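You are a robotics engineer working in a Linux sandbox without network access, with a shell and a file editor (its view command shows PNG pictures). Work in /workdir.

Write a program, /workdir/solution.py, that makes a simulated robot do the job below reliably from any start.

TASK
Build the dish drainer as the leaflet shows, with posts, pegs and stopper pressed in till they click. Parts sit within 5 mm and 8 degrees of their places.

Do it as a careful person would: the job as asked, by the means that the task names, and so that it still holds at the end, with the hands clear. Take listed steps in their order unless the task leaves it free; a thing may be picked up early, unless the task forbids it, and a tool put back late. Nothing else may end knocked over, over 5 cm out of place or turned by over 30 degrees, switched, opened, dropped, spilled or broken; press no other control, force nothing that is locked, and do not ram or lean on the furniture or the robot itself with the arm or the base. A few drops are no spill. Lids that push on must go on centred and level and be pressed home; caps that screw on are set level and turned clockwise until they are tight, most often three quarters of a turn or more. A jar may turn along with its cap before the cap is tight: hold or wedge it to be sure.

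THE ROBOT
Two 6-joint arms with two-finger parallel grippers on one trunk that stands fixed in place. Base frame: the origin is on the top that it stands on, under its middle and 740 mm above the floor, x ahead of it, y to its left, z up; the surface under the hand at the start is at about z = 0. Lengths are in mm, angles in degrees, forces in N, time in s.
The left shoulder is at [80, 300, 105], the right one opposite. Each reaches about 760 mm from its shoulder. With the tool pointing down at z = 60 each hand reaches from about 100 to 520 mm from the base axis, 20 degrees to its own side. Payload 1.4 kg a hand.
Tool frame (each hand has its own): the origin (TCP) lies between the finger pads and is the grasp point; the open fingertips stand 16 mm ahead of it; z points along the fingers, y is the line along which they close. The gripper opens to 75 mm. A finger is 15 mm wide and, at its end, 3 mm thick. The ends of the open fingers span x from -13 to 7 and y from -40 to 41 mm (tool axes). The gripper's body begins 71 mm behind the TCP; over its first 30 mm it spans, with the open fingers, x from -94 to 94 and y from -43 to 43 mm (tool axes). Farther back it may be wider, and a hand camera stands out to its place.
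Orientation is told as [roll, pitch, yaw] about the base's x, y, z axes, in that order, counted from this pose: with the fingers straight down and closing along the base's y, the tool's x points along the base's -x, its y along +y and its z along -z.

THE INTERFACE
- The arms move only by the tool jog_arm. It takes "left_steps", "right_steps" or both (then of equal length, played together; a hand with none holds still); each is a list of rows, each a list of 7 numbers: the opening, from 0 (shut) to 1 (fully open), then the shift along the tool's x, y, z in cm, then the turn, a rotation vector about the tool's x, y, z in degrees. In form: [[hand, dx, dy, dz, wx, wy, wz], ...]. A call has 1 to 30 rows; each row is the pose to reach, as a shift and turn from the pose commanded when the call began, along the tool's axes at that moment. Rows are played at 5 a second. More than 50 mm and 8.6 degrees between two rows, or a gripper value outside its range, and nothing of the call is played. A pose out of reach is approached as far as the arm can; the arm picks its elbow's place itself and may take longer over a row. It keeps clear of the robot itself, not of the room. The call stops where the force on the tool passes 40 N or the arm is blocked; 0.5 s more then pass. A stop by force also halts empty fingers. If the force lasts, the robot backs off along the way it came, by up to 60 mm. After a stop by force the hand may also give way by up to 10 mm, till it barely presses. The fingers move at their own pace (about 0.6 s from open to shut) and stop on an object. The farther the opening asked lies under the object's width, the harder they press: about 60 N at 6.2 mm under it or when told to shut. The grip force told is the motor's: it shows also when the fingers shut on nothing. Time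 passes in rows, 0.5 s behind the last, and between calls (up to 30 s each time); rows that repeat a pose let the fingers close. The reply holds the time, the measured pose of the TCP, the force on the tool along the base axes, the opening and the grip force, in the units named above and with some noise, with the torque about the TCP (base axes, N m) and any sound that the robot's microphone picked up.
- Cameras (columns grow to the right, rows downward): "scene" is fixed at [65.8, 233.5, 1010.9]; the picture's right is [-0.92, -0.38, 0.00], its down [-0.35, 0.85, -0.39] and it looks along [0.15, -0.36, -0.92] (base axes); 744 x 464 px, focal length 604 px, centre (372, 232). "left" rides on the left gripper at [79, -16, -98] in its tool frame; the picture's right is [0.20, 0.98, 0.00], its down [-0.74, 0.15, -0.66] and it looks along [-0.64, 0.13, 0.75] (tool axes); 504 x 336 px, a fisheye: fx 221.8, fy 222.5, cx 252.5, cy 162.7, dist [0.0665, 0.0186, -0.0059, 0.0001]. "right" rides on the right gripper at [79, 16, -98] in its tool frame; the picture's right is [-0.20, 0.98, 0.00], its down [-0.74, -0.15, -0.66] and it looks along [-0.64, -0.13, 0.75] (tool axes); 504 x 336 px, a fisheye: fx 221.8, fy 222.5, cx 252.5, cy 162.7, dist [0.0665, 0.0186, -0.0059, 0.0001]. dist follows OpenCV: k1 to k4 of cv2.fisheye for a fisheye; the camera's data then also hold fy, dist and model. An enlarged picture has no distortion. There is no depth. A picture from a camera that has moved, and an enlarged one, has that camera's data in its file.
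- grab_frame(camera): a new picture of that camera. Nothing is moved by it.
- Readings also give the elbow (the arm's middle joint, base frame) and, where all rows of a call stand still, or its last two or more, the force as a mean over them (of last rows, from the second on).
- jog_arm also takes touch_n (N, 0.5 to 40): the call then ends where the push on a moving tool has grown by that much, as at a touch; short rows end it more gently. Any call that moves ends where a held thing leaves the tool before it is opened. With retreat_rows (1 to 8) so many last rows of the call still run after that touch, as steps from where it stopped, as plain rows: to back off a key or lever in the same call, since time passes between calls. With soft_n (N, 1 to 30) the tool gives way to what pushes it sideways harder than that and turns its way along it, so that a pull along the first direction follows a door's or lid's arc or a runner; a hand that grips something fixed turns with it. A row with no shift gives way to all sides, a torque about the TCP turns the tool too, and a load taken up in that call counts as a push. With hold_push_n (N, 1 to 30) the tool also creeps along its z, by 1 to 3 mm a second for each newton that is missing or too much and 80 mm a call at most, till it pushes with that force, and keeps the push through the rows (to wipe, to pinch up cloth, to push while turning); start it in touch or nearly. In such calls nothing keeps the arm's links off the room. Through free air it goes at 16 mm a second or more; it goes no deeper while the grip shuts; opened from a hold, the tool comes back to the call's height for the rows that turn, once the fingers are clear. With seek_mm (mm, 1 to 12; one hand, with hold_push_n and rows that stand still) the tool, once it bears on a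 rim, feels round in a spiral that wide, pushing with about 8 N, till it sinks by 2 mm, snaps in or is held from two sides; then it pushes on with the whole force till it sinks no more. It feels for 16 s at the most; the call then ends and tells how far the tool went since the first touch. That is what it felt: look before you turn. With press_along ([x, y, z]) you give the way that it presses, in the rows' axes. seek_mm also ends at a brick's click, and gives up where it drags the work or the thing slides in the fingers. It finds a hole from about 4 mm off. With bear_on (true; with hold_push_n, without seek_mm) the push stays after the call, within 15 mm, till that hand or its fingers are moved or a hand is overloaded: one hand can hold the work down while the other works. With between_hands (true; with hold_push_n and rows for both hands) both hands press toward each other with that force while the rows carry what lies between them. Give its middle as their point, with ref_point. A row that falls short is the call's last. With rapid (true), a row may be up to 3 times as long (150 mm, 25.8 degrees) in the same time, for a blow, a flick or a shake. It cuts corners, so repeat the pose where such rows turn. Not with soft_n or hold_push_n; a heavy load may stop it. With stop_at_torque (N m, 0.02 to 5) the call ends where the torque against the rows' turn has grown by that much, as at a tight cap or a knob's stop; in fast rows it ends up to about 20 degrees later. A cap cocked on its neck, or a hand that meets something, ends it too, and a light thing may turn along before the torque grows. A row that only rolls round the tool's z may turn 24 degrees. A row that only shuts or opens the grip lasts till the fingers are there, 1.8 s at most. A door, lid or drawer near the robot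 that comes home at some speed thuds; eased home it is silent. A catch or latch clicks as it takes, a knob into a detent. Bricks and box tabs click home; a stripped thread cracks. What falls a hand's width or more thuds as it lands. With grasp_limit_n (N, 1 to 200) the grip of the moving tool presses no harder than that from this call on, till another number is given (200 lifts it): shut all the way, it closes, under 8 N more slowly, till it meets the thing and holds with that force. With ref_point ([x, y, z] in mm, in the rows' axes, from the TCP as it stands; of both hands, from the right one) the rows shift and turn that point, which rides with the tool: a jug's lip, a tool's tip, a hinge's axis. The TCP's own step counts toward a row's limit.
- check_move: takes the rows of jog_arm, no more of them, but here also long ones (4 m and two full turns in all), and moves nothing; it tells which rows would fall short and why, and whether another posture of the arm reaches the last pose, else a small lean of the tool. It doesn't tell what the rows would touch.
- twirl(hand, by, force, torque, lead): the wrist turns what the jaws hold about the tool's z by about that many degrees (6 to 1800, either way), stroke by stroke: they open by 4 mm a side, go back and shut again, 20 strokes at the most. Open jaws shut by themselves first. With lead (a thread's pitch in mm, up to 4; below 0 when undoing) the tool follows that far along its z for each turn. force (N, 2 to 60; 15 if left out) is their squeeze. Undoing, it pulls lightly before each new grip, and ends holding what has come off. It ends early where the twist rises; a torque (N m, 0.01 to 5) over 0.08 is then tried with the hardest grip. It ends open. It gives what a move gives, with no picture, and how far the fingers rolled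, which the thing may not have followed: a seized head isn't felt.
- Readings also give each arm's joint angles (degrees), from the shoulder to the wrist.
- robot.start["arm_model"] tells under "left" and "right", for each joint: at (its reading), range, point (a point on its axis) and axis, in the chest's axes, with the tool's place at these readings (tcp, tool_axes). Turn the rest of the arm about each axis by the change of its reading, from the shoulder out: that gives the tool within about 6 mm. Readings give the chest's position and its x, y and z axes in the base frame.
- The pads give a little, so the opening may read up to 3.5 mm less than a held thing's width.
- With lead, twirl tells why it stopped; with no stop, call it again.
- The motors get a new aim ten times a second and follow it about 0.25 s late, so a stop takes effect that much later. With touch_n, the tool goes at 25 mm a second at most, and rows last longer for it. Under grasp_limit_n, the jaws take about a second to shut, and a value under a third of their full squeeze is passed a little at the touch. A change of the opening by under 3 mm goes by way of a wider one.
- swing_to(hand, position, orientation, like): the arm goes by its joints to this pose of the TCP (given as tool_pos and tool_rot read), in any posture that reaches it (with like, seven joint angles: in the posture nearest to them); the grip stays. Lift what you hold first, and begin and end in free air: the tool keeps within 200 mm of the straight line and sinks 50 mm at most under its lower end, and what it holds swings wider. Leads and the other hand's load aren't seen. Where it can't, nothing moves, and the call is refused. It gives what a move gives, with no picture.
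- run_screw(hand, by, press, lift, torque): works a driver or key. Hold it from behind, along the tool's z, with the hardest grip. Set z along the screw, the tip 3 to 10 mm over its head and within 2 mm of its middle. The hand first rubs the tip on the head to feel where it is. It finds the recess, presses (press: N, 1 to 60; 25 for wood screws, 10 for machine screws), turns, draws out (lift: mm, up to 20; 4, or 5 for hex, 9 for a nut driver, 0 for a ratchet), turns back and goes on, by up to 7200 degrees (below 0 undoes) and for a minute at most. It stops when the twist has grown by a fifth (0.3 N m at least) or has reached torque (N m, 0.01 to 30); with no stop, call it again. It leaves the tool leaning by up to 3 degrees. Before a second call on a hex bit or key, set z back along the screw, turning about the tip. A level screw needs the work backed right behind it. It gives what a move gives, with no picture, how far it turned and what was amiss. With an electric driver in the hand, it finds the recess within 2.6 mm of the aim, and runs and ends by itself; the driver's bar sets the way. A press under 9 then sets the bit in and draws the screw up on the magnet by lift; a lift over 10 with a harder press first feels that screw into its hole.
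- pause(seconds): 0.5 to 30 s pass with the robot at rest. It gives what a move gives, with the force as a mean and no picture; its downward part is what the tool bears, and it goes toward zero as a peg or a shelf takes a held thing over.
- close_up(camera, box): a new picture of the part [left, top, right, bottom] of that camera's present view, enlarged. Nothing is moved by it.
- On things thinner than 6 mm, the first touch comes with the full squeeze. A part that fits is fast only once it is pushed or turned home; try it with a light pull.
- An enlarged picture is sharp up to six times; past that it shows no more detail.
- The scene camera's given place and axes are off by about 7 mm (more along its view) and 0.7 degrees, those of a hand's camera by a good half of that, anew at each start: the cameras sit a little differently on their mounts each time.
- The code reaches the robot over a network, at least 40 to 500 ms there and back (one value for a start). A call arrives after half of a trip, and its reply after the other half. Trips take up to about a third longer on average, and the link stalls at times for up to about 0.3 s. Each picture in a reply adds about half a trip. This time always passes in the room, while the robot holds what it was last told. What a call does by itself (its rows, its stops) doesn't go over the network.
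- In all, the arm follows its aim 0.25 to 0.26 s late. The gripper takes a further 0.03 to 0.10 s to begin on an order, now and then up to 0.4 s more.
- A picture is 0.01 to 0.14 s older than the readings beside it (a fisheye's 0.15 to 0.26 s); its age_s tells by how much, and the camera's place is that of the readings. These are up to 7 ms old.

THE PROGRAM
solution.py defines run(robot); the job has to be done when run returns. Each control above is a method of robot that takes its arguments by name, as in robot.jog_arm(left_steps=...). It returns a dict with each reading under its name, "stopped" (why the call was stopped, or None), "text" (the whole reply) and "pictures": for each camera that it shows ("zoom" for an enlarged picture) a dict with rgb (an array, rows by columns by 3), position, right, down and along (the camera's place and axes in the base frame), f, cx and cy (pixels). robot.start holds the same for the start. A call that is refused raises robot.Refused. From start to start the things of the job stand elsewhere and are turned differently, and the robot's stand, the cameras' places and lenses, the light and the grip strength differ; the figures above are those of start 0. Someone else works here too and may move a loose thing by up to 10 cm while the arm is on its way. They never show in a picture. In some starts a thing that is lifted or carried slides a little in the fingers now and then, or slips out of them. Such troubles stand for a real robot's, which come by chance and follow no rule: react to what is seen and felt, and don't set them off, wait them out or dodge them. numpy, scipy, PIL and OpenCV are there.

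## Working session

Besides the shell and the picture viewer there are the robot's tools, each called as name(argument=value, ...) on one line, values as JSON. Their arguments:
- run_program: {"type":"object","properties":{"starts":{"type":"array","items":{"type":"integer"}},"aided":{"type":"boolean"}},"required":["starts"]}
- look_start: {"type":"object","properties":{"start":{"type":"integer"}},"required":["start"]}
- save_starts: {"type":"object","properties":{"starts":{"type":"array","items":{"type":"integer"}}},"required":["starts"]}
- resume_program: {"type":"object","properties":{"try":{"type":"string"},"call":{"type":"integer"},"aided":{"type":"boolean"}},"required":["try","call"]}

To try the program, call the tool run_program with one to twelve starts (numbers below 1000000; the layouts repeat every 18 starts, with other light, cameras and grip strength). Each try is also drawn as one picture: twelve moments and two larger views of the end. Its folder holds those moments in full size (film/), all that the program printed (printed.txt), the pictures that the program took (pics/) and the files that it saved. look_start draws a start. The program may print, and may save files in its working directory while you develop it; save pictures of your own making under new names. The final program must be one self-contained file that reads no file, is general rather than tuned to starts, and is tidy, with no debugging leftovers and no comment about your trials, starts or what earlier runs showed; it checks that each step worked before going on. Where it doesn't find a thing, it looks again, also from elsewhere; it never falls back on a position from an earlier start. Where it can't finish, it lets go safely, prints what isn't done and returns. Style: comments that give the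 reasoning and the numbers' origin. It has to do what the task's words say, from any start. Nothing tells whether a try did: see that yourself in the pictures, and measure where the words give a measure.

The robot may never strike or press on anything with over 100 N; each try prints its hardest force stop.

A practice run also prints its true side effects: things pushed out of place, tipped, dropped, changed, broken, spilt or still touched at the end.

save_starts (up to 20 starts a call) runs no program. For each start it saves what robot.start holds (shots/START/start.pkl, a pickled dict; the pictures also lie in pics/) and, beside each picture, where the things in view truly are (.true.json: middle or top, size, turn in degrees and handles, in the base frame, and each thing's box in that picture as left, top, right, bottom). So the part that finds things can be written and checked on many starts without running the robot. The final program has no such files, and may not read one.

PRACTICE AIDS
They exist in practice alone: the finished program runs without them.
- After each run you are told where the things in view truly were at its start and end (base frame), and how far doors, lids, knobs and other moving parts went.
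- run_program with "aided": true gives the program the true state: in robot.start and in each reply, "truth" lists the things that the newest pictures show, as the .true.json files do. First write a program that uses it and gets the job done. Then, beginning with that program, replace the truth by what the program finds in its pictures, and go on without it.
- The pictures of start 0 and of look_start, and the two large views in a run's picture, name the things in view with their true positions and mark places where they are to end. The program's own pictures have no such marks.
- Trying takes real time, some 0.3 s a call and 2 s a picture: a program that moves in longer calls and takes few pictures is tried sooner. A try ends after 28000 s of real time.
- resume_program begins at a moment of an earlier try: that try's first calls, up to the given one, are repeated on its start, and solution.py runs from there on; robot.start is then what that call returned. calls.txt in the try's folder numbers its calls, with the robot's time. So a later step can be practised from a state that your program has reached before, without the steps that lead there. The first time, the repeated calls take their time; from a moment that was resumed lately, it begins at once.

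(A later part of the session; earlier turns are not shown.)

```bash
cd /workdir; cat src/e_world.py src/f_find.py
```

```text
# ---------------------------------------------------------------- what is known
# The joints' readings are off by degrees and the cameras by millimetres, while the holes leave
# about 2 mm. So one Kalman filter holds all unknowns (each arm's errors, the cameras' mounts,
# every thing's pose), and each picture corrects them together.

class Belief:
    def __init__(self):
        self.x, self.P = np.zeros(0), np.zeros((0, 0))

    def add(self, cov, mean=0.0):
        """New unknowns; returns their indices."""
        own = len(self.x) + np.arange(len(cov))
        self.x, self.P = np.r_[self.x, mean + np.zeros(len(cov))], block_diag(self.P, cov)
        return own

    def fade(self, own, keep, cov):
        """Keeps a share of what is known about these unknowns and adds doubt."""
        self.x[own] *= keep
        self.P[own] *= np.reshape(keep, (-1, 1))
        self.P[:, own] *= keep
        self.P[np.ix_(own, own)] += cov

    def slope(self, model, used, x):
        """The pose that `model` gives for x, and how it moves with each of the unknowns used."""
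        T, J = model(x), np.zeros((6, len(x)))
        for i in used:
            y = x.copy()
            y[i] += 1e-5
            J[:, i] = twist(T, model(y)) / 1e-5
        return T, J

    def update(self, model, used, fit):
        """Takes in a fit of the pose that `model` predicts; iterated, as first guesses are far off."""
        # Lens and shape models are good to about 0.15 mm and 0.05 degrees, however many edges match.
        thin = np.linalg.inv(np.eye(6) + fit.info @ spread(0.15, 0.05))
        info, pull, x = thin @ fit.info, thin @ fit.pull, self.x
        for _ in range(4):
            T, J = self.slope(model, used, x)
            gain = self.P @ J.T @ np.linalg.inv(np.eye(6) + info @ J @ self.P @ J.T)
            last, x = x, self.x + gain @ (pull - info @ (twist(fit.T, T) + J @ (self.x - x)))
            if np.abs(J @ (x - last) * [1, 1, 1, 200, 200, 200]).max() < 1.0:
                break
        P = self.P - gain @ info @ J @ self.P
        self.x, self.P = x, (P + P.T) / 2


class Thing:
    """Sits at `local` in its parent's frame (the base frame without one), nudged by six unknowns."""

    def __init__(self, belief, kind, parent=None, local=None, cov=np.eye(6)):
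        self.belief, self.kind = belief, kind
        self.own = belief.add(cov)
        self.parent, self.local = parent, local
        self.hint = 0.0, None  # while it is sought: how likely a place is, and the place
        self.last = None       # its pose when it was lost; from then on it may lie in any way

    def put(self, parent, local, cov):
        self.parent, self.local = parent, local
        self.belief.fade(self.own, 0.0, 0.0)
        self.loosen(cov)

    def loosen(self, cov):
        """Adds doubt. A round part's spin can't be seen and doesn't matter, so it is held still."""
        free = np.r_[np.ones(5), self.kind not in PLUGGED]
        self.belief.fade(self.own, 1.0, cov * np.outer(free, free))

    def lose(self):
        self.last = self.pose()
        self.hint = 1.0, apply(self.last, np.vstack(self.shape.pieces)).mean(0) * [1, 1, 0]
        self.parent, self.local = None, None

    @property
    def shape(self):
        return SHAPES.get('sunk ' + self.kind if isinstance(self.parent, Thing) else '', SHAPES[self.kind])

    @property
    def known(self):
        return self.local is not None and (not isinstance(self.parent, Thing) or self.parent.known)

    def relative(self, x=None):
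        return nudged(self.local, (self.belief.x if x is None else x)[self.own])

    def pose(self, x=None):
        return self.relative(x) if self.parent is None else self.parent.pose(x) @ self.relative(x)

    def unknowns(self):
        return self.own if self.parent is None else np.r_[self.own, self.parent.unknowns()]


class Place:
    """Where a part may be left: at `seat` in the frame of what has a hole for it, or on the table."""

    def __init__(self, parent, seat):
        self.parent, self.seat = parent, seat

    def pose(self):
        return self.seat if self.parent is None else self.parent.pose() @ self.seat

    def depth(self, kind):
        return 0.0 if self.parent is None else DEPTH[kind]


def level(cov, T):
    """A covariance meant for an upright thing, for one that lies as T."""
    A = adjoint(pose(R=T[:3, :3].T))
    return A @ cov @ A.T


class Arm:
    """An arm's readings and its errors. True angles = read angles + offset + sag + play + slack."""

    # Degrees, as hand pictures of the tray show them. Sag is per 100 mm of the hand's lever; play
    # counts against the last motion; slack is what is left over and changes with every move.
    OFFSET = [1.0, 1.0, 1.2, 2.0, 2.0, 2.0]
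    SAG, SAG_DOUBT = [0, 0.05, 0.05, 0.8, 0.9, 0.2], [0.01, 0.15, 0.25, 0.4, 0.4, 0.3]
    PLAY, PLAY_DOUBT = [-0.13, 0, 0, -0.03, -0.08, -0.05], [0.06, 0.03, 0.03, 0.05, 0.05, 0.04]
    SLACK = [0.08, 0.04, 0.04, 0.07, 0.07, 0.09]

    def __init__(self, belief, name, start):
        self.belief, self.name, self.base = belief, name, BASES[name]
        self.side = np.sign(self.base[1])
        doubts = np.radians(self.OFFSET + self.SAG_DOUBT + self.PLAY_DOUBT + self.SLACK)
        self.own = belief.add(np.diag(doubts ** 2), np.radians([0] * 6 + self.SAG + self.PLAY + [0] * 6))
        self.way = np.zeros(6)  # -1 to 1: on which side each joint's play is taken up
        self.read = read_pose(start, name)
        self.q = angles(self.base, self.read)
        self.lever = self.levers(self.q)
        self.opening = start[name + '_grip_width']
        mount = inv(self.read) @ View.placed(start['pictures'][name])
        self.camera = Thing(belief, 'camera', self, mount, spread(3.0, 0.4))
        self.held = None

    def levers(self, q):
        frames = links(self.base, q)
        weight_at = frames[6][..., :3, 3] - 120 * frames[6][..., :3, 2]
        return np.stack([np.cross(F[..., :3, axis], weight_at - F[..., :3, 3])[..., 2]
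                         for F, (_, axis) in zip(frames, CHAIN)], -1) / -100

    def error(self, lever, way, x=None):
        offset, sag, play, slack = (self.belief.x if x is None else x)[self.own].reshape(4, 6)
        return offset + sag * lever + play * way + slack

    def true_angles(self, x=None):
        return self.q + self.error(self.lever, self.way, x)

    def reading_for(self, q, way=0.0):
        """What the joints read when they truly stand at q."""
        return q - self.error(self.levers(q - self.belief.x[self.own[:6]]), way)

    def pose(self, x=None):
        return links(self.base, self.true_angles(x))[6]

    def unknowns(self):
        return self.own

    def pass_through(self, q):
        travel = np.degrees(np.abs(q - self.q))
        self.way = np.clip(self.way + np.degrees(q - self.q) / 0.15, -1, 1)
        keep = np.exp(-travel / 3)
        self.belief.fade(self.own[18:], keep, np.diag(np.radians(self.SLACK) ** 2 * (1 - keep ** 2)))
        # The offsets themselves differ a little from posture to posture.
        self.belief.fade(self.own[:6], 1.0, np.diag(np.radians(0.06) ** 2 * travel / 60))
        self.q = q

    def absorb(self, read):
        self.read = read
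        self.pass_through(angles(self.base, read))
        self.lever = self.levers(self.q)

    def balls(self, q, opening):
        """The hand's balls and the links' balls at true angles q."""
        frames = links(self.base, q)
        hand = carried(frames[6], np.vstack([finger_balls(opening), palm_balls(opening, self.side)]))
        return hand, np.concatenate([carried(frames[k], b) for k, b in LINK_BALLS.items()], -2)


class Shot:
    """A picture, its camera, and where the robot itself is in the way. Good until that camera moves."""

    def __init__(self, world, name, pic, whole=None):
        self.name, self.pic, self.view = name, pic, View(pic, whole and whole.view.gain)
        self.arm = world.arms.get(name)
        self.camera = self.arm.camera if self.arm else world.scene
        self.aim = inv(whole.view.given) @ self.view.given if whole else np.eye(4)
        mask = np.zeros((self.view.h, self.view.w), np.uint8)
        back = inv(self.pose())
        for arm in world.arms.values():
            hand, limbs = arm.balls(arm.true_angles(), arm.opening)
            if arm is self.arm:
                fingers = Shape('black', finger_pieces(arm.opening) + [block(48, 75, -100, -62, at=(-42, 0))])
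                for _, _, uv in silhouettes(self.view, fingers, back @ arm.pose()):
                    cv2.fillPoly(mask, [uv], 1, shift=4)
                    cv2.polylines(mask, [uv], True, 1, int(self.view.f[0] / 60), shift=4)
            balls = carried(back, limbs[:6] if arm is self.arm else np.vstack([hand, limbs]))
            balls = balls[balls[:, 2] > balls[:, 3]]
            far = balls[:, 2] if self.view.dist is None else np.linalg.norm(balls[:, :3], axis=1)
            radii = self.view.f[0] * (balls[:, 3] + 4) / far
            for uv, r in zip(np.clip(self.view.project(balls[:, :3]), -4000, 4000), radii):
                cv2.circle(mask, (int(uv[0]), int(uv[1])), int(r + 1), 1, -1)
        self.blocked = mask > 0

    def fill_from(self, earlier):
        """Fills in what the arms hide now from an earlier picture of the same fixed camera."""
        now, then = (np.minimum(cv2.distanceTransform((~s.blocked).astype(np.uint8), cv2.DIST_L2, 3), 30)
                     for s in (self, earlier))
        both = (now >= 30) & (then >= 30)
        old = earlier.view.rgb * self.view.rgb[both].mean(0) / earlier.view.rgb[both].mean(0)
        share = cv2.blur((then > now).astype(np.float32), (5, 5))[..., None]
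        rgb = np.clip(share * old + (1 - share) * self.view.rgb, 0, 255).astype(np.uint8)
        self.view, self.blocked = View({**self.pic, 'rgb': rgb}), self.blocked & earlier.blocked
        return self

    def pose(self, x=None):
        return self.camera.pose(x) @ self.aim

    def pixels(self, points):
        return self.view.project(apply(inv(self.pose()), points))

    def shows(self, points):
        """Which points lie in the picture, with no arm in front."""
        uv = self.pixels(points)
        ahead = apply(inv(self.pose()), points)[..., 2] > 10
        px = np.clip(uv, 0, [self.view.w - 1, self.view.h - 1]).astype(int)
        return ahead & self.view.inside(uv) & ~self.blocked[px[..., 1], px[..., 0]]

    def on_level(self, uv, z):
        """Where the rays through these pixels meet the height z."""
        C = self.pose()
        d = self.view.rays(uv) @ C[:3, :3].T
        return C[:3, 3] + d * ((z - C[2, 3]) / np.minimum(d[..., 2:], -0.05))


KIT = {'tray': 1, 'leaflet': 1, 'holder': 1, 'rack': 1, 'long rail': 2, 'short rail': 2, 'cup': 2, 'stopper': 1,
       'hoop': 6, 'post': 4, 'peg': 2}


class World:
    def __init__(self, start):
        self.belief = Belief()
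        self.arms = {name: Arm(self.belief, name, start) for name in BASES}
        self.scene = Thing(self.belief, 'camera', None, View.placed(start['pictures']['scene']), spread((6, 6, 9), 0.7))
        self.things = [Thing(self.belief, kind) for kind, count in KIT.items() for _ in range(count)]
        self.tray, self.leaflet, self.holder, self.rack = self.things[:4]
        for part, place in zip(self.all('post') + self.all('peg'), HOLDER_PLACES[1:]):
            part.put(self.holder, place, IN_HOLE[part.kind])
        for part, place in zip(self.all('hoop'), RACK_PLACES):
            part.put(self.rack, place, IN_HOLE[part.kind])
        self.jars, self.wall = [], None

    def all(self, kind):
        return [t for t in self.things if t.kind == kind]

    def known(self):
        return [t for t in self.things if t.known]

    def loose(self):
        """The things that stand on the table by themselves, or are to be sought there."""
        return [t for t in self.things if t.parent is None]

    def standing_in(self, thing):
        return [t for t in self.things if t.parent is thing]

    def holes_for(self, part):
        """The places in the rack or the holder that fit this part and are free."""
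        board, seats = {'hoop': (self.rack, RACK_PLACES), **dict.fromkeys(PLUGGED, (self.holder, HOLDER_PLACES))
                        }.get(part.kind, (None, []))
        taken = [t.local for t in self.standing_in(board) if t is not part and t.known]
        return [Place(board, seat) for seat in seats if board.known and all(gap(seat, T)[0] > 10 for T in taken)]

    def left_edge(self):
        """Where the neighbouring kit begins."""
        return min([jar[1] for jar in self.jars] + [570]) + 30

    def absorb(self, reply):
        for name, arm in self.arms.items():
            arm.absorb(read_pose(reply, name))
            arm.opening = reply[name + '_grip_width']

    def hiding(self, shot, T, size, but=()):
        """Silhouettes of the things that may hide or border something of that size at camera-frame pose T."""
        back, layers = inv(shot.pose()), []
        for other in self.known():
            S = back @ other.pose()
            apart = math.acos(min(float(unit(S[:3, 3]) @ unit(T[:3, 3])), 1.0))
            reach = size / np.linalg.norm(T[:3, 3]) + extent(other.shape) / np.linalg.norm(S[:3, 3])
            if other not in but and other.kind != 'leaflet' and apart < reach:
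                layers.append((other.shape.colour, silhouettes(shot.view, other.shape, S)))
        return layers

    def match(self, shot, thing, extra=0.0, along=(), cov=None):
        """Fits a thing, and the things `along` with it, near where it is believed to be."""
        prior, J = self.belief.slope(*self.model(shot, thing), self.belief.x)
        body = Body(thing.shape, *[(t.shape, inv(thing.pose()) @ t.pose()) for t in along])
        others = self.hiding(shot, prior, extent(thing.shape), [thing, *along])
        if cov is None:
            cov = J @ self.belief.P @ J.T + spread(0.2, 0.1) + extra
        return locate(shot.view, body, prior, cov, others, shot.blocked)

    @staticmethod
    def model(shot, thing):
        return (lambda x: inv(shot.pose(x)) @ thing.pose(x)), np.union1d(shot.camera.unknowns(), thing.unknowns())

    def accept(self, shot, thing, fit):
        self.belief.update(*self.model(shot, thing), fit)

    def calibrate(self, shot):
        """The fingers' outline tells how the camera sits on the hand."""
        arm = shot.arm
        prior, J = self.belief.slope(*self.model(shot, arm), self.belief.x)
        below = np.zeros_like(shot.blocked)
        below[int(0.68 * shot.view.h):] = True  # there the fingers merge with the gripper's body
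        fit = locate(shot.view, Body(Shape('black', finger_pieces(arm.opening))), prior,
                     J @ self.belief.P @ J.T, (), below)
        if fit.share > 0.5:
            self.accept(shot, arm, fit)
        return fit


def extent(shape):
    return max(float(np.linalg.norm(piece, axis=1).max()) for piece in shape.pieces)


# ---------------------------------------------------------------- finding things
# A picture is laid flat onto the table, where a thing's footprint is sought by its colour. Each
# such guess then has to pass a fit of the thing's edges.

CELL = 3.0
GRID = np.stack(np.meshgrid(np.arange(-150, 750, CELL), np.arange(-900, 650, CELL), indexing='ij'), -1)
ON_TABLE = spread((40, 40, 0.2), (0.1, 0.1, 20))
ANYHOW = spread((40, 40, 10), (10, 10, 20))
LEAST_SHARE = {'leaflet': 0.5, 'rack': 0.45, 'holder': 0.42, 'long rail': 0.75, 'short rail': 0.75}


def from_above(shot, image, z):
    """The image laid onto the level z; 0 where that level isn't seen, or only at a flat angle."""
    points = np.dstack([GRID, np.full(GRID.shape[:2], float(z))])
    steep = unit(points - shot.pose()[:3, 3])[..., 2] < -0.3
    return look_up(image.astype(np.float32), shot.pixels(points)) * (shot.shows(points) & steep)


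def unexplained(world, shot, colour=None):
    """The pixels that neither the robot nor a known thing (of that colour, if one is given) accounts for."""
    mask = shot.blocked.astype(np.uint8)
    back = inv(shot.pose())
    robot = Shape('black', [apply(T, block(h[0] + r, h[1] + r, -h[2] - r, h[2] + r))
                            for T, h, r in FEET['left'] + FEET['right'] + MAST[1:]] + [turned((52, 0), (52, 40))])
    shapes = [(t.shape, t.pose()) for t in world.known() if colour is None or t.shape.colour in (colour, 'paper')]
    shapes += [(SHAPES['jar'], flat(x, y)) for x, y, _ in world.jars]
    for shape, T in shapes + [(robot, np.eye(4))]:
        for _, _, uv in silhouettes(shot.view, shape, back @ T):
            cv2.fillPoly(mask, [uv], 1, shift=4)
            cv2.polylines(mask, [uv], True, 1, 3, shift=4)
    return mask == 0


def colour_from_above(world, shot, colour, z, free):
    top = from_above(shot, shot.view.colour(colour) * free, z) * (GRID[..., 1] < world.left_edge())
    if colour == 'white':  # the table may shine as brightly, so only brighter than its surroundings counts
        light = from_above(shot, shot.view.img.min(-1), z)
        around = cv2.medianBlur(np.clip(light * 100, 0, 255).astype(np.uint8), 27) / 100
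        top *= soft(light / np.maximum(around, 0.4), 1.05, 1.3)
    return top.astype(np.float32)


def footprints(top, shape, rest=np.eye(4), most=3, span=180):
    """Poses at which the shape, resting so and seen from above, fills with the score in `top` and its border doesn't."""
    corners = [apply(rest, piece)[:, :2] for piece in shape.pieces]
    reach = int(max(np.linalg.norm(c, axis=1).max() for c in corners)) + 14
    plan = np.zeros((2 * reach + 1, 2 * reach + 1), np.uint8)  # 1 mm a pixel
    for c in corners:
        cv2.fillPoly(plan, [cv2.convexHull(np.round(c + reach).astype(np.int32))], 1)
    outside = cv2.distanceTransform(1 - plan, cv2.DIST_L2, 3) - cv2.distanceTransform(plan, cv2.DIST_L2, 3)
    n = int(reach / CELL)
    cells = np.stack(np.meshgrid(*[np.arange(-n, n + 1) * CELL] * 2, indexing='ij'), -1)
    best, best_yaw = np.zeros(top.shape, np.float32), np.zeros(top.shape)
    # From one turn to the next, the far ends move by a third of the shape's thickness.
    for yaw in np.arange(0, span, np.clip(math.degrees(-0.65 * outside.min() / reach), 2, 6)):
        out = look_up(outside, cells @ rz(yaw)[:2, :2] + reach)
        inner, border = soft(out, 1, -2), soft(out, 1, 4) * soft(out, 12, 9)
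        score = cv2.filter2D(top, -1, (inner / inner.sum() - 0.6 * border / border.sum()).astype(np.float32),
                             borderType=cv2.BORDER_CONSTANT)
        best_yaw[score > best] = yaw
        best = np.maximum(best, score)
    found, box = [], np.abs(np.vstack(corners)).max(0) + [0, 9]
    while len(found) < most and best.max() > 0.25:
        at = np.unravel_index(best.argmax(), best.shape)
        found.append(flat(*GRID[at], best_yaw[at]))
        best[(np.abs((GRID - GRID[at]) @ found[-1][:2, :2]) < box).all(-1)] = 0
    return found


def patches(shot, score, z, least, most):
    """Middles, on the level z, of the patches whose area as seen (mm²) lies between the bounds."""
    count, _, stats, middles = cv2.connectedComponentsWithStats((score > 0.5).astype(np.uint8))
    found = []
    for k in 1 + np.argsort(-stats[1:, cv2.CC_STAT_AREA])[:60]:
        p = shot.on_level(middles[k], z)
        area = stats[k, cv2.CC_STAT_AREA] * (np.linalg.norm(p - shot.pose()[:3, 3]) / shot.view.f[0]) ** 2
        if least < area < most and -130 < p[0] < 720 and -900 < p[1] < 650:
            found.append(p)
    return found


def standing_poses(world, shot, kind, free):
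    """Where this picture suggests a thing of that kind, standing on the table as it was laid out."""
    view, shape = shot.view, SHAPES[kind]
    if kind == 'leaflet':  # it stands behind the tray
        return [flat(world.tray.pose()[0, 3] + 135, world.tray.pose()[1, 3] + y) for y in (-120, -40, 40, 120)]
    if kind == 'cup':
        return [flat(p[0], p[1], yaw) for p in patches(shot, view.colour('pink') * free, 45, 900, 16000)[:2]
                for yaw in range(0, 180, 30)]
    if kind == 'stopper':
        return [flat(p[0], p[1]) for p in patches(shot, view.colour('black') * free, 22, 170, 1000)
                if (world.wall or -900) + 5 < p[1] < world.left_edge()][:8]
    if kind in RAILS:
        return footprints(colour_from_above(world, shot, 'white', RAIL, free), shape)
    if kind == 'rack':  # the hoops cut the wood into stripes
        top = cv2.morphologyEx(colour_from_above(world, shot, 'wood', 25, free), cv2.MORPH_CLOSE, np.ones((7, 7), np.uint8))
        return [T @ flat(x, 0) for T in footprints(top, shape, most=1) for x in (0, -30, 30)]
    if kind in ('tray', 'holder'):
        colours, z = (['teal'], 12) if kind == 'tray' else (['wood', 'yellow', 'purple'], 21)
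        top = sum(colour_from_above(world, shot, colour, z, free) for colour in colours)
        return [T @ flat(0, 0, turn) for T in footprints(top, shape, most=2) for turn in (0, 180)]
    return []


def fallen_poses(world, shot, kind, free):
    """Where this picture suggests a part of that kind that has toppled."""
    found = []
    for rest in FALLEN.get(kind, []):
        height = apply(rest, np.vstack(SHAPES[kind].pieces))[:, 2].max()
        top = colour_from_above(world, shot, SHAPES[kind].colour, 0.6 * height, free)
        found += [T @ flat(0, 0, turn) @ rest for T in footprints(top, SHAPES[kind], rest, 2, 360) for turn in (0, 180)]
    return found


def whole(world, shot, thing, T):
    """Whether enough of the thing is in sight at pose T to tell it from look-alikes."""
    if thing.kind in RAILS:  # rails differ only in length: both holes must show, and white all between
        hole = TIPS[thing.kind][0, 0]
        points = apply(T, [[(x, 0, RAIL) for x in (-hole, *np.linspace(10 - hole, hole - 10, 40), hole)]])
        light = look_up(shot.view.img.min(-1), shot.pixels(points))[0]
        dips = sorted([light[0] / light[2], light[-1] / light[-3]])  # a far hole is blurred and paler
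        return bool(shot.shows(points).all() and dips[0] < 0.8 and dips[1] < 0.9
                    and (np.abs(np.diff(np.log(light[1:-1] + 0.05))) < 0.15).all())
    for part in world.standing_in(thing):  # a row of like parts also fits when it is off by one
        S = inv(shot.pose()) @ T @ part.relative()
        fit = refine(shot.view, Body(part.shape), S, S, spread(0.6, 1.5), (), shot.blocked, (2, 2))
        if fit.share < 0.2 and thing is not world.tray:
            return False
    corners = np.vstack(thing.shape.pieces)
    return shot.shows(apply(T, corners)).mean() > {'leaflet': 0.2, 'tray': 0.45}.get(thing.kind, 0.7)


def search(world, shot, thing):
    """Looks for a thing whose place isn't known. A likely one that is partly hidden is noted as a hint."""
    kind, along, best = thing.kind, world.standing_in(thing), None
    astray = thing.last is not None and kind in FALLEN
    free = unexplained(world, shot, thing.shape.colour if astray else None)
    flat_doubt = spread((30, 50, 3), (0.7, 1, 2)) if kind == 'leaflet' else spread((7, 7, 4), (0.7, 0.7, 6))
    poses = standing_poses(world, shot, kind, free) + (fallen_poses(world, shot, kind, free) if astray else [])
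    tries = [(T, flat_doubt, ON_TABLE, 1.0) for T in poses]
    if astray:  # it may also be where it was, or rest on other things; on the table is likelier
        eye = shot.pose()[:3, 3]
        lifted = [pose((eye - T[:3, 3]) * 14 / eye[2]) @ T for T in poses]
        tries += [(T, spread((7, 7, 8), (9, 9, 8)), ANYHOW, 0.8) for T in [thing.last] + lifted]
    for T, doubt, cov, favour in tries:
        thing.put(None, T, 0 * cov)
        fit = world.match(shot, thing, along=along, cov=level(doubt, T))
        there = shot.pose() @ fit.T
        taken = any(t is not thing and t.known and gap(t.pose(), there)[0] < 15 for t in world.all(kind))
        likely = fit.share > LEAST_SHARE.get(kind, 0.6) and fit.count >= 9 and not taken
        good = likely and whole(world, shot, thing, there)
        merit = favour * fit.count * fit.share ** 2
        if fit.share > 0.4: log('  try', kind, T[:3, 3], T[:3, 2], '->', there[:3, 3], round(yaw_of(there)), round(fit.share, 2), fit.count, favour, good)  # dbg
        if likely and not good and merit > thing.hint[0]:
            thing.hint = merit, there[:3, 3]
        if good and (best is None or merit > best[0]):
            if cov is ON_TABLE:  # it stays flat on the table, whatever the camera's error makes of it
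                turn = yaw_of(there @ inv(T))
                there = flat(*there[:2, 3], turn, T[2, 3]) @ pose(R=T[:3, :3])
            best = merit, fit, there, cov
            if fit.share > 0.85 and not astray and kind not in ('cup', 'leaflet'):
                break
    thing.local = None
    if best is not None:
        _, fit, there, cov = best
        thing.put(None, there, level(cov, there))
        if kind != 'leaflet':  # only an obstacle, and not measured well enough to correct a camera
            world.accept(shot, thing, fit)
    return thing.known


def find_jars(world, shot):
    """The neighbouring kit's jars, by their blue lids (50 across, 110 up)."""
    for p in patches(shot, shot.view.colour('blue') * ~shot.blocked, 105, 1300, 6000):
        if p[0] < 600 and unit(p - shot.pose()[:3, 3])[2] < -0.5:
            world.jars = [jar for jar in world.jars if np.linalg.norm(jar - p) > 50] + [p]


def find_wall(world, shot):
    """The table ends at a wall on the right, along x. The wall is yellower than the table."""
    img = shot.view.img
    seen = from_above(shot, unexplained(world, shot) & (np.ptp(img, axis=-1) < 0.25 * img.max(-1)), 0) > 0.99
    warmth = from_above(shot, (img[..., 1] - img[..., 2]) / (img[..., 1] + 0.05), 0)
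    rows = (GRID[:, 0, 0] > -60) & (GRID[:, 0, 0] < 600)
    both = (seen[:, :-6] & seen[:, 6:])[rows]
    step = (np.clip(warmth[:, :-6] - warmth[:, 6:], -0.05, 0.05)[rows] * both).sum(0) / (both.sum(0) + 30)
    y = GRID[0, 3:-3, 1]
    step[y > BASES['right'][1] - 110] = 0
    log('  wall', y[step.argmax()], step.max().round(3), both.sum(0)[step.argmax()])  # dbg
    if step.max() > 0.012:
        top = (np.abs(y - y[step.argmax()]) < 20) & (step > 0.7 * step.max())
        world.wall = float(y[top].mean())
```

```bash
cd /workdir; cat src/g_plan.py src/h_hand.py
```

```text
# ---------------------------------------------------------------- planning

FAR = 40.0  # gaps wider than this don't matter


def solid_gaps(balls, solids):
    gaps = np.full(len(balls), FAR)
    for T, half, r in solids:
        d = np.abs((balls[:, :3] - T[:3, 3]) @ T[:3, :3]) - half
        gaps = np.minimum(gaps, np.linalg.norm(np.maximum(d, 0), axis=1) + np.minimum(d.max(1), 0) - r - balls[:, 3])
    return gaps


def placed(kind, T):
    return [(T @ S, half, r) for S, half, r in SOLIDS[kind]]


class Room:
    """All that one arm has to keep clear of, as groups of solids."""

    def __init__(self, world, arm, but=(), also=(), other_arm=True):
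        self.arm = arm
        things = [t for t in world.known() if t not in but and t.parent is not arm]
        other = next(a for a in world.arms.values() if a is not arm)
        groups = [placed(t.kind, t.pose()) for t in things] + [placed(kind, T) for kind, T in also]
        groups += [MAST, FEET[other.name]]
        if other_arm:
            balls = np.vstack(other.balls(other.true_angles(), other.opening))
            groups.append([slab(b[:3], [b[3] + 15] * 3, b[3] + 15) for b in balls[balls[:, 3] > 12]])
        else:  # wherever it is sent, its upper arm stands about here
            groups.append([rod(other.base + [0, 0, 100], other.base + [0, 0, 400], 125)])
        if world.jars:  # the jars, and beyond them the rest of that kit with its leaflet
            edge = min(jar[1] for jar in world.jars)
            groups += [placed('jar', flat(x, y)) for x, y, _ in world.jars]
            groups.append([slab((420, edge + 330, 0), (280, 300, 140)), slab((640, edge + 300, 0), (110, 300, 270))])
        if not world.leaflet.known:  # its foot is nowhere nearer than 480
            groups += [placed('leaflet', flat(480, y)) for y in (-400, 0, 400)]
        groups.append([slab((0, (world.wall or -440) - 94, 0), (2000, 100, 2000))])
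        groups.append([slab((780, 0, 0), (100, 2000, 2000))])  # the back wall, nowhere nearer than 680
        self.groups = groups
        self.bounds = []
        for solids in groups:
            reach = np.array([[T[:3, 3] + s * (np.abs(T[:3, :3]) @ half + r) for s in (-1, 1)] for T, half, r in solids])
            self.bounds.append((reach[:, 0].min(0) - FAR, reach[:, 1].max(0) + FAR))

    def gaps(self, q, opening, load=None):
        """For each posture: the gap to each group, to the arm's own foot and upper arm, and to the table."""
        hand, limbs = self.arm.balls(q, opening)
        frames = links(self.arm.base, q)
        if load is not None:
            hand = np.concatenate([hand, carried(frames[6], load)], 1)
        balls = np.concatenate([hand, limbs], 1).reshape(-1, 4)
        low, high = (balls[:, :3] - balls[:, 3:]).T, (balls[:, :3] + balls[:, 3:]).T
        columns = []
        for solids, (lo, hi) in zip(self.groups, self.bounds):
            near = np.flatnonzero((low[2] < hi[2]) & (high[0] > lo[0]) & (low[0] < hi[0]) & (high[1] > lo[1]) & (low[1] < hi[1]))
            gaps = np.full(len(balls), FAR)
            if len(near):
                gaps[near] = solid_gaps(balls[near], solids)
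            columns.append(gaps.reshape(len(q), -1).min(1))
        columns.append(solid_gaps(hand.reshape(-1, 4), FEET[self.arm.name]).reshape(len(q), -1).min(1))
        up = (hand[..., :3] - frames[1][:, None, :3, 3]) @ frames[1][:, :3, :3]
        up[..., 2] -= np.clip(up[..., 2], 0, UPPER)
        columns.append((np.linalg.norm(up, axis=-1) - hand[..., 3] - 42).min(1))
        columns.append((hand[..., 2] - hand[..., 3]).min(1))
        return np.minimum(np.stack(columns, 1), FAR)

    def leeway(self, q):
        return leeway(q - self.arm.belief.x[self.arm.own[:6]])

    def route(self, start, goal, opening, load=None):
        """Joint angles from start to goal with the gap at each; straight if that is free, else over via points."""
        ends = np.array([start, goal])
        end_gaps = self.gaps(ends, opening, load).min(1)
        if end_gaps[1] < -2:
            log('  route blocked', np.round(self.gaps(ends, opening, load)[1]))  # dbg
            return None
        end_points = links(self.arm.base, ends)[6][:, :3, 3]

        def leg(a, b, step):
            q = np.linspace(a, b, int(sweep(self.arm.base, a, b) / step) + 2)
            gaps = self.gaps(q, opening, load).min(1)
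            away = np.linalg.norm(links(self.arm.base, q)[6][:, None, :3, 3] - end_points, axis=-1)
            # Near an end that is itself tight, it is enough for the gap to grow.
            return q, gaps, (gaps - np.minimum((end_gaps + 0.12 * away).min(1) - 1.5, 22)).min()

        rng = np.random.default_rng(0)
        tries = [[]]
        for k in range(400):  # raising the shoulder or the elbow lifts the hand
            size = math.radians(3 + k / 8)
            lifts = [-size * rng.uniform([0, -0.3, -0.5, 0, 0, 0], [0, 1.3, 1.3, 0, 0, 0])
                     + size * rng.normal(size=6) * [0.2, 0, 0, 0.4, 0.3, 0.5] * (k % 2) for _ in range(2)]
            shares = rng.uniform(0, 0.3, 2) * (k % 3 == 0)
            vias = [start + shares[0] * (goal - start) + lifts[0], goal + shares[1] * (start - goal) + lifts[1]]
            tries.append([np.clip(v, JOINT_LOW + 0.1, JOINT_HIGH - 0.1) for v in vias])
        best = None
        for vias in tries:
            stops = [start, *vias, goal]
            worst = 0.0
            for a, b in zip(stops, stops[1:]):
                worst = min(worst, leg(a, b, 14)[2])
                if best and worst <= best[0]:
                    break
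            else:
                best = worst, stops
            if best[0] >= 0:
                break
        legs = [leg(a, b, 5)[:2] for a, b in zip(best[1], best[1][1:])]
        least = min(gaps.min() for _, gaps in legs)
        log('  route', len(legs), round(best[0], 1), round(least, 1), end_gaps)  # dbg
        return legs if least > min(end_gaps.min() - 1.5, 6) else None


def sweep(base, a, b):
    """About how far, in mm, the hand's parts travel from posture a to b."""
    T = links(base, np.linspace(a, b, 4))[6]
    shift = np.linalg.norm(np.diff(T[:, :3, 3], axis=0), axis=1).sum()
    return max(shift, 160 * np.abs(b - a).max())


class Grasp:
    """The tool's pose in the part's frame, the part's width there, and how much less it is liked."""

    def __init__(self, G, width, cost, spare=6.0):
        self.G, self.width, self.cost, self.opening = G, width, cost, min(width + 2 * spare, 75.0)

    def back_off(self, kind):
        """How far back along its axis the open hand is clear of the part by more than it may be off."""
        balls = finger_balls(self.opening)
        balls = np.vstack([balls, balls * [1, 0, 1, 1]])
        return next((d for d in range(30, 90, 6)
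                     if solid_gaps(carried(self.G @ pose((0, 0, -d)), balls), SOLIDS[kind]).min() > 10), 90)


def grasps(kind):
    found = []
    if kind in PLUGGED:
        for height in {'post': (44,), 'peg': (50, 68, 86), 'stopper': (33,)}[kind]:
            found += [Grasp(tool_pose((0, 0, height), 0, lean), 16, (abs(lean - 12) / 18) ** 2)
                      for lean in (-20, -10, 0, 10, 20, 28, 35, 42, 50)]
    elif kind == 'hoop':  # across the top bar, about which the hand may also roll
        for y, z, rolls in ((0, 77, (0, 15, -15, 30, -30, 42, -42)), (-30, 72, (0,)), (30, 72, (0,))):
            found += [Grasp(pose((0, y, z), ry(roll)) @ tool_pose((0, 0, 0), 90, lean), 10,
                            (abs(lean - 5) / 25) ** 2 + (roll / 25) ** 2 + abs(y) / 30, 4.5)
                      for roll in rolls for lean in (-30, -15, 0, 10, 20, 30, 40)]
    elif kind == 'cup':  # round the whole cup, or pinching one wall
        for yaw, half in ((0, 27), (90, 23)):
            for lean in (-30, -15, 0, 12, 24, 35, 45):
                cost = (abs(lean - 8) / 25) ** 2
                found.append(Grasp(tool_pose((0, 0, 74), yaw, lean), 2 * half, cost))
                found += [Grasp(flat(0, 0, yaw) @ tool_pose((0, s * (half - 1.5), 80), 0, lean), 2.5, cost + 1.5, 7)
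                          for s in (1, -1)]
    else:  # the camera sees about 80 mm along the rail, so the hole on its side should be that near
        hole = FOOTPRINTS[kind][0] - 11
        for x in np.arange(-hole + 28, hole - 27, 14):
            for lean in (-30, -15, 0, 12, 24, 35, 45):
                z = 3.5 + 16 * math.cos(math.radians(lean)) + 6 * abs(math.sin(math.radians(lean)))
                cost = (lean / 30) ** 2 + (x / 90) ** 2 + soft(x + hole, 70, 100) * 1.5
                found.append(Grasp(tool_pose((x, 0, z), 0, lean), 18, cost, 4.0))
    return found


def spins(kind):
    """The turns after which a part looks the same."""
    return np.array([flat(0, 0, a) for a in range(0, 360, 15 if kind in PLUGGED else 180)])


def crowding(gaps, want=10.0):
    """A cost for narrow gaps; the last column is the table, which fingertips may come close to."""
    gaps = gaps + np.eye(gaps.shape[1])[-1] * 8
    return np.where(gaps.min(1) < 0, np.inf, 6 * (np.maximum(1 - gaps / want, 0) ** 2).sum(1))


def rate(world, arm, part, T, options, lift):
    """For each grasp: the cost of handling the part at pose T, and the best of its spins."""
    turns = spins(part.kind)
    room = Room(world, arm, [part], other_arm=False)
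    costs = np.full((len(options), len(turns)), np.inf)
    own = placed(part.kind, T)
    for k, grasp in enumerate(options):
        at, back = T @ turns @ grasp.G, grasp.back_off(part.kind)
        steps = [at, at @ pose((0, 0, -back / 2)), at @ pose((0, 0, -back)), raised(at, lift / 2), raised(at, lift)]
        q = angles(arm.base, np.array(steps))
        room_left = room.leeway(q).min(0)
        ok = np.flatnonzero(room_left > 4)
        if not len(ok):
            continue
        cost = 3 * soft(room_left[ok], 18, 4) ** 2 + ((q[0, ok, 4:] / [0.8, 1.6]) ** 2).sum(1)
        keep = np.argsort(cost)[:12]
        ok, cost = ok[keep], cost[keep]
        empty = q[:3, ok].reshape(-1, 6)
        itself = solid_gaps(arm.balls(empty, grasp.opening)[0].reshape(-1, 4), own).reshape(3, len(ok), -1).min((0, 2))
        gaps = np.vstack([room.gaps(empty, grasp.opening), room.gaps(q[3:, ok].reshape(-1, 6), grasp.width)])
        costs[k, ok] = np.where(itself > 1, cost + crowding(gaps.reshape(5, len(ok), -1).min(0)), np.inf)
    return costs.min(1), turns[costs.argmin(1)]


class Plan:
    """One arm takes a part with one grasp; `spin` turns the part's frame to the grasp's."""

    def __init__(self, cost, part, arm, grasp, spin):
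        self.cost, self.part, self.arm, self.grasp, self.spin = cost, part, arm, grasp, spin


def lift_of(part):
    """How far a part has to rise to be clear of its hole."""
    return 12 + (DEPTH[part.kind] if isinstance(part.parent, Thing) else 10)


def plan_transfer(world, part, goal):
    """The cheapest plan over both arms and all grasps that can leave the part at `goal`, or None."""
    best = None
    for arm in world.arms.values():
        options = grasps(part.kind)
        taking, turns = rate(world, arm, part, part.pose(), options, lift_of(part))
        able = np.flatnonzero(np.isfinite(taking))
        if not len(able):
            continue
        putting, _ = rate(world, arm, part, goal, [options[k] for k in able], DEPTH[part.kind] + 12)
        total = taking[able] + putting + [options[k].cost for k in able]
        k = int(total.argmin())
        if np.isfinite(total[k]) and (best is None or total[k] < best.cost):
            best = Plan(float(total[k]), part, arm, options[able[k]], turns[able[k]])
    return best


def vantage(world, arm, point, seed, distance):
    """A posture from which the hand's camera has the point in plain view, with its cost; or None."""
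    rng = np.random.default_rng(seed)
    n = 3000
    slant, far = np.radians(rng.uniform(0, 50, n)), distance * rng.uniform(0.75, 1.3, n)
    looks = Rotation.from_euler('ZYZ', np.c_[rng.uniform(0, 2 * np.pi, n), np.pi - slant,
                                             rng.uniform(0, 2 * np.pi, n)]).as_matrix()
    C = np.tile(np.eye(4), (n, 1, 1))
    C[:, :3, 3] = point - looks[:, :, 2] * far[:, None]
    C[:, :3, :3] = looks @ rx(-19)  # the clear part of the picture lies 19 degrees above its middle
    T = C @ inv(arm.camera.local)
    q = angles(arm.base, T)
    room = Room(world, arm, other_arm=False)
    cost = ((slant / 0.45) ** 2 + ((far / distance - 1) / 0.25) ** 2 + ((q[:, 4:] / [0.7, 2.0]) ** 2).sum(1)
            + 0.4 * np.abs(q - arm.q).max(1) + 4 * soft(-arm.side * T[:, 1, 3], 0, 150) + rng.uniform(0, 0.5, n))
    # At 150 mm the fingers pass over all that may stand unseen on the table.
    ok = np.flatnonzero((room.leeway(q) > 6) & (T[:, 2, 3] > 150) & (T[:, 0, 3] < 480))
    ok = ok[np.argsort(cost[ok])[:60]]
    if len(ok):
        ok = ok[room.gaps(q[ok], 75).min(1) > 35]
    return (float(cost[ok[0]]), q[ok[0]]) if len(ok) else None


def arm_gap(a, qa, b, qb):
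    """The least gap between arm a in each of its postures and arm b in any of its own."""
    A, B = (np.concatenate(arm.balls(q, 75), 1) for arm, q in ((a, qa), (b, qb)))
    A, B = A[:, A[0, :, 3] > 12], B[:, B[0, :, 3] > 12].reshape(-1, 4)
    return np.array([(np.linalg.norm(x[:, None, :3] - B[:, :3], axis=-1) - x[:, None, 3] - B[:, 3]).min() for x in A])


def parking(world, arm, heading=None, other=None, postures=None):
    """A high, drawn-in posture near that heading which leaves the other arm room for its postures."""
    q = np.radians([[h, shoulder, elbow, 92, 0, 0] for h in range(-90, 91, 10) for shoulder, elbow in ((-24, 106), (-10, 90))])
    want = 0.5 * (arm.q[0] + 0.3 * arm.side) if heading is None else math.radians(heading)
    cost = np.abs(q[:, 0] - want) + 10 * soft(Room(world, arm, other_arm=False).gaps(q, 75).min(1), 35, 0) ** 2
    if other:
        cost += 10 * soft(arm_gap(arm, q, other, postures), 120, 0) ** 2
    return q[cost.argmin()]


# ---------------------------------------------------------------- moving a hand

class Trouble(Exception):
    """A step didn't work; the text says why."""


class Hand:
    """Drives one arm to true poses, making up for its errors and for the friction in its joints."""

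    def __init__(self, robot, world, name):
        self.robot, self.world, self.name, self.arm = robot, world, name, world.arms[name]
        self.command = self.arm.read   # rows count from the commanded pose, so it is kept track of
        self.grip = 75.0
        # A joint comes to rest short of its command by bias + way * band; both are learnt on the way.
        self.way, self.bias = np.zeros(6), np.zeros(6)
        self.band = np.radians([0.12, 0.2, 0.25, 0.4, 0.38, 0.65])
        self.reply = None

    def call(self, control, **args):
        self.reply = getattr(self.robot, control)(**args)
        self.world.absorb(self.reply)
        return self.reply

    def reading(self, name):
        return self.reply[self.name + '_' + name]

    def play(self, poses, **options):
        """Plays commanded poses as rows; returns why the robot stopped, or None."""
        for k in range(0, len(poses), 30):
            steps = [inv(self.command) @ T for T in poses[k:k + 30]]
            rows = [[self.grip / 75, *(D[:3, 3] / 10), *np.degrees(rotvec(D))] for D in steps]
            reply = self.call('jog_arm', **{self.name + '_steps': np.array(rows).tolist()}, **options)
            self.command = poses[k + len(steps) - 1]
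            if reply['stopped']:
                log('  STOP', reply['stopped'])  # dbg
                self.command = self.arm.read
                return reply['stopped']
            if 'out of reach' in reply['text']:  # such a row ends the call, somewhere short of its pose
                log('  SHORT', brief(reply['text']))  # dbg
                self.anchor()
                return 'out of reach'
        return None

    def anchor(self):
        """After a contact the commanded pose is unknown; a swing on the spot sets it anew."""
        T = self.arm.read
        try:
            self.call('swing_to', hand=self.name, position=T[:3, 3].tolist(),
                      orientation=Rotation.from_matrix(T[:3, :3] @ DOWN).as_euler('xyz', degrees=True).tolist())
        except self.robot.Refused as why:
            log('  swing refused', why)  # dbg
        self.command = T

    def follow(self, path, rest=6, **options):
        """Goes through true postures, one a row, and comes to rest at the last."""
        arm, poses, goals = self.arm, [], []
        last, moved = arm.true_angles(), np.zeros(6, bool)
        for q in path:
            going = np.abs(q - last) > math.radians(0.03)
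            self.way, last, moved = np.where(going, np.sign(q - last), self.way), np.where(going, q, last), moved | going
            goals.append(arm.reading_for(q, self.way))
            aim = goals[-1] + self.bias + self.way * self.band
            T = links(arm.base, aim)[6]
            before = poses[-1] if poses else self.command
            shift, turn = gap(before, T)
            n = int(max(shift / 45, turn / 8)) + 1  # a row may be 50 mm and 8.6 degrees
            poses += [blend(before, T, (k + 1) / n) for k in range(n)]
        if len(goals) > 2:
            arm.pass_through(goals[len(goals) // 2])
            arm.pass_through(goals[-2] - self.way * math.radians(0.2) * moved)
        stopped = self.play(poses + poses[-1:] * rest, **options)
        if not stopped and rest >= 4:
            surprise = np.clip(goals[-1] - arm.q, -0.01, 0.01) * moved
            self.bias += 0.45 * surprise
            self.band = np.clip(self.band + 0.25 * self.way * surprise, 0.0005, 0.025)
            log('   lag', np.degrees(goals[-1] - arm.q), self.way * moved, 'band', np.degrees(self.band), 'bias', np.degrees(self.bias))  # dbg
        return stopped

    def line(self, *stops, step=8.0, rest=5, **options):
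        """Moves the tool in straight lines through true poses."""
        poses = [self.arm.pose()]
        for T in stops:
            now = poses[-1]
            shift, turn = gap(now, T)
            n = int(max(shift, 3 * turn) / step) + 1
            poses += [blend(now, T, (k + 1) / n) for k in range(n)]
        path = angles(self.arm.base, np.array(poses[1:]))
        if leeway(self.arm.reading_for(path)).min() < -3:
            raise Trouble('out of reach')
        return self.follow(path, rest, **options)

    def load(self):
        part = self.arm.held
        return None if part is None else carried(part.relative(), part_balls(part.kind))

    def travel(self, goal, rest=6):
        """Moves to the true posture `goal` round all that is in the way, more slowly where it is tight."""
        arm = self.arm
        legs = Room(self.world, arm).route(arm.true_angles(), goal, max(self.grip, arm.opening), self.load())
        if legs is None:
            raise Trouble('no free way for the %s arm' % self.name)
        path = []
        for q, gaps in legs:
            T = links(arm.base, q)[6]
            pace = np.clip(0.9 * np.array([gaps[max(k - 6, 0):k + 8].min() for k in range(len(q))]), 10, 36)
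            rows = [max(d / v, a / 7, 60 * np.abs(b).max() / 8)
                    for (d, a), v, b in zip(map(gap, T, T[1:]), pace, np.diff(q, axis=0))]
            clock = np.r_[0, np.cumsum(rows)]
            ticks = np.linspace(0, clock[-1], int(clock[-1]) + 2)[1:]
            path += list(np.stack([np.interp(ticks, clock, q[:, j]) for j in range(6)], 1))
            path += path[-1:] * (2 if gaps[-1] < FAR else 0)  # the arm trails its command and would cut the corner
        stopped = self.follow(path, rest)
        if stopped:
            raise Trouble(stopped)

    def push(self, force, rows=8, **options):
        """Presses straight down with that force; tells whether a click was heard."""
        down = self.command[:3, :3].T @ [0, 0, -1]
        self.play([self.command] * rows, hold_push_n=force, press_along=down.tolist(), **options)
        self.way = np.sign(np.linalg.solve(joint_rates(self.arm.base, self.arm.q, self.arm.read[:3, 3]), -np.eye(6)[2]))
        return 'snap' in self.reply['text'] or 'click' in self.reply['text']

    def fingers(self, opening, rows=4, **options):
        self.grip = opening
        return self.play([self.command] * rows, **options)
```

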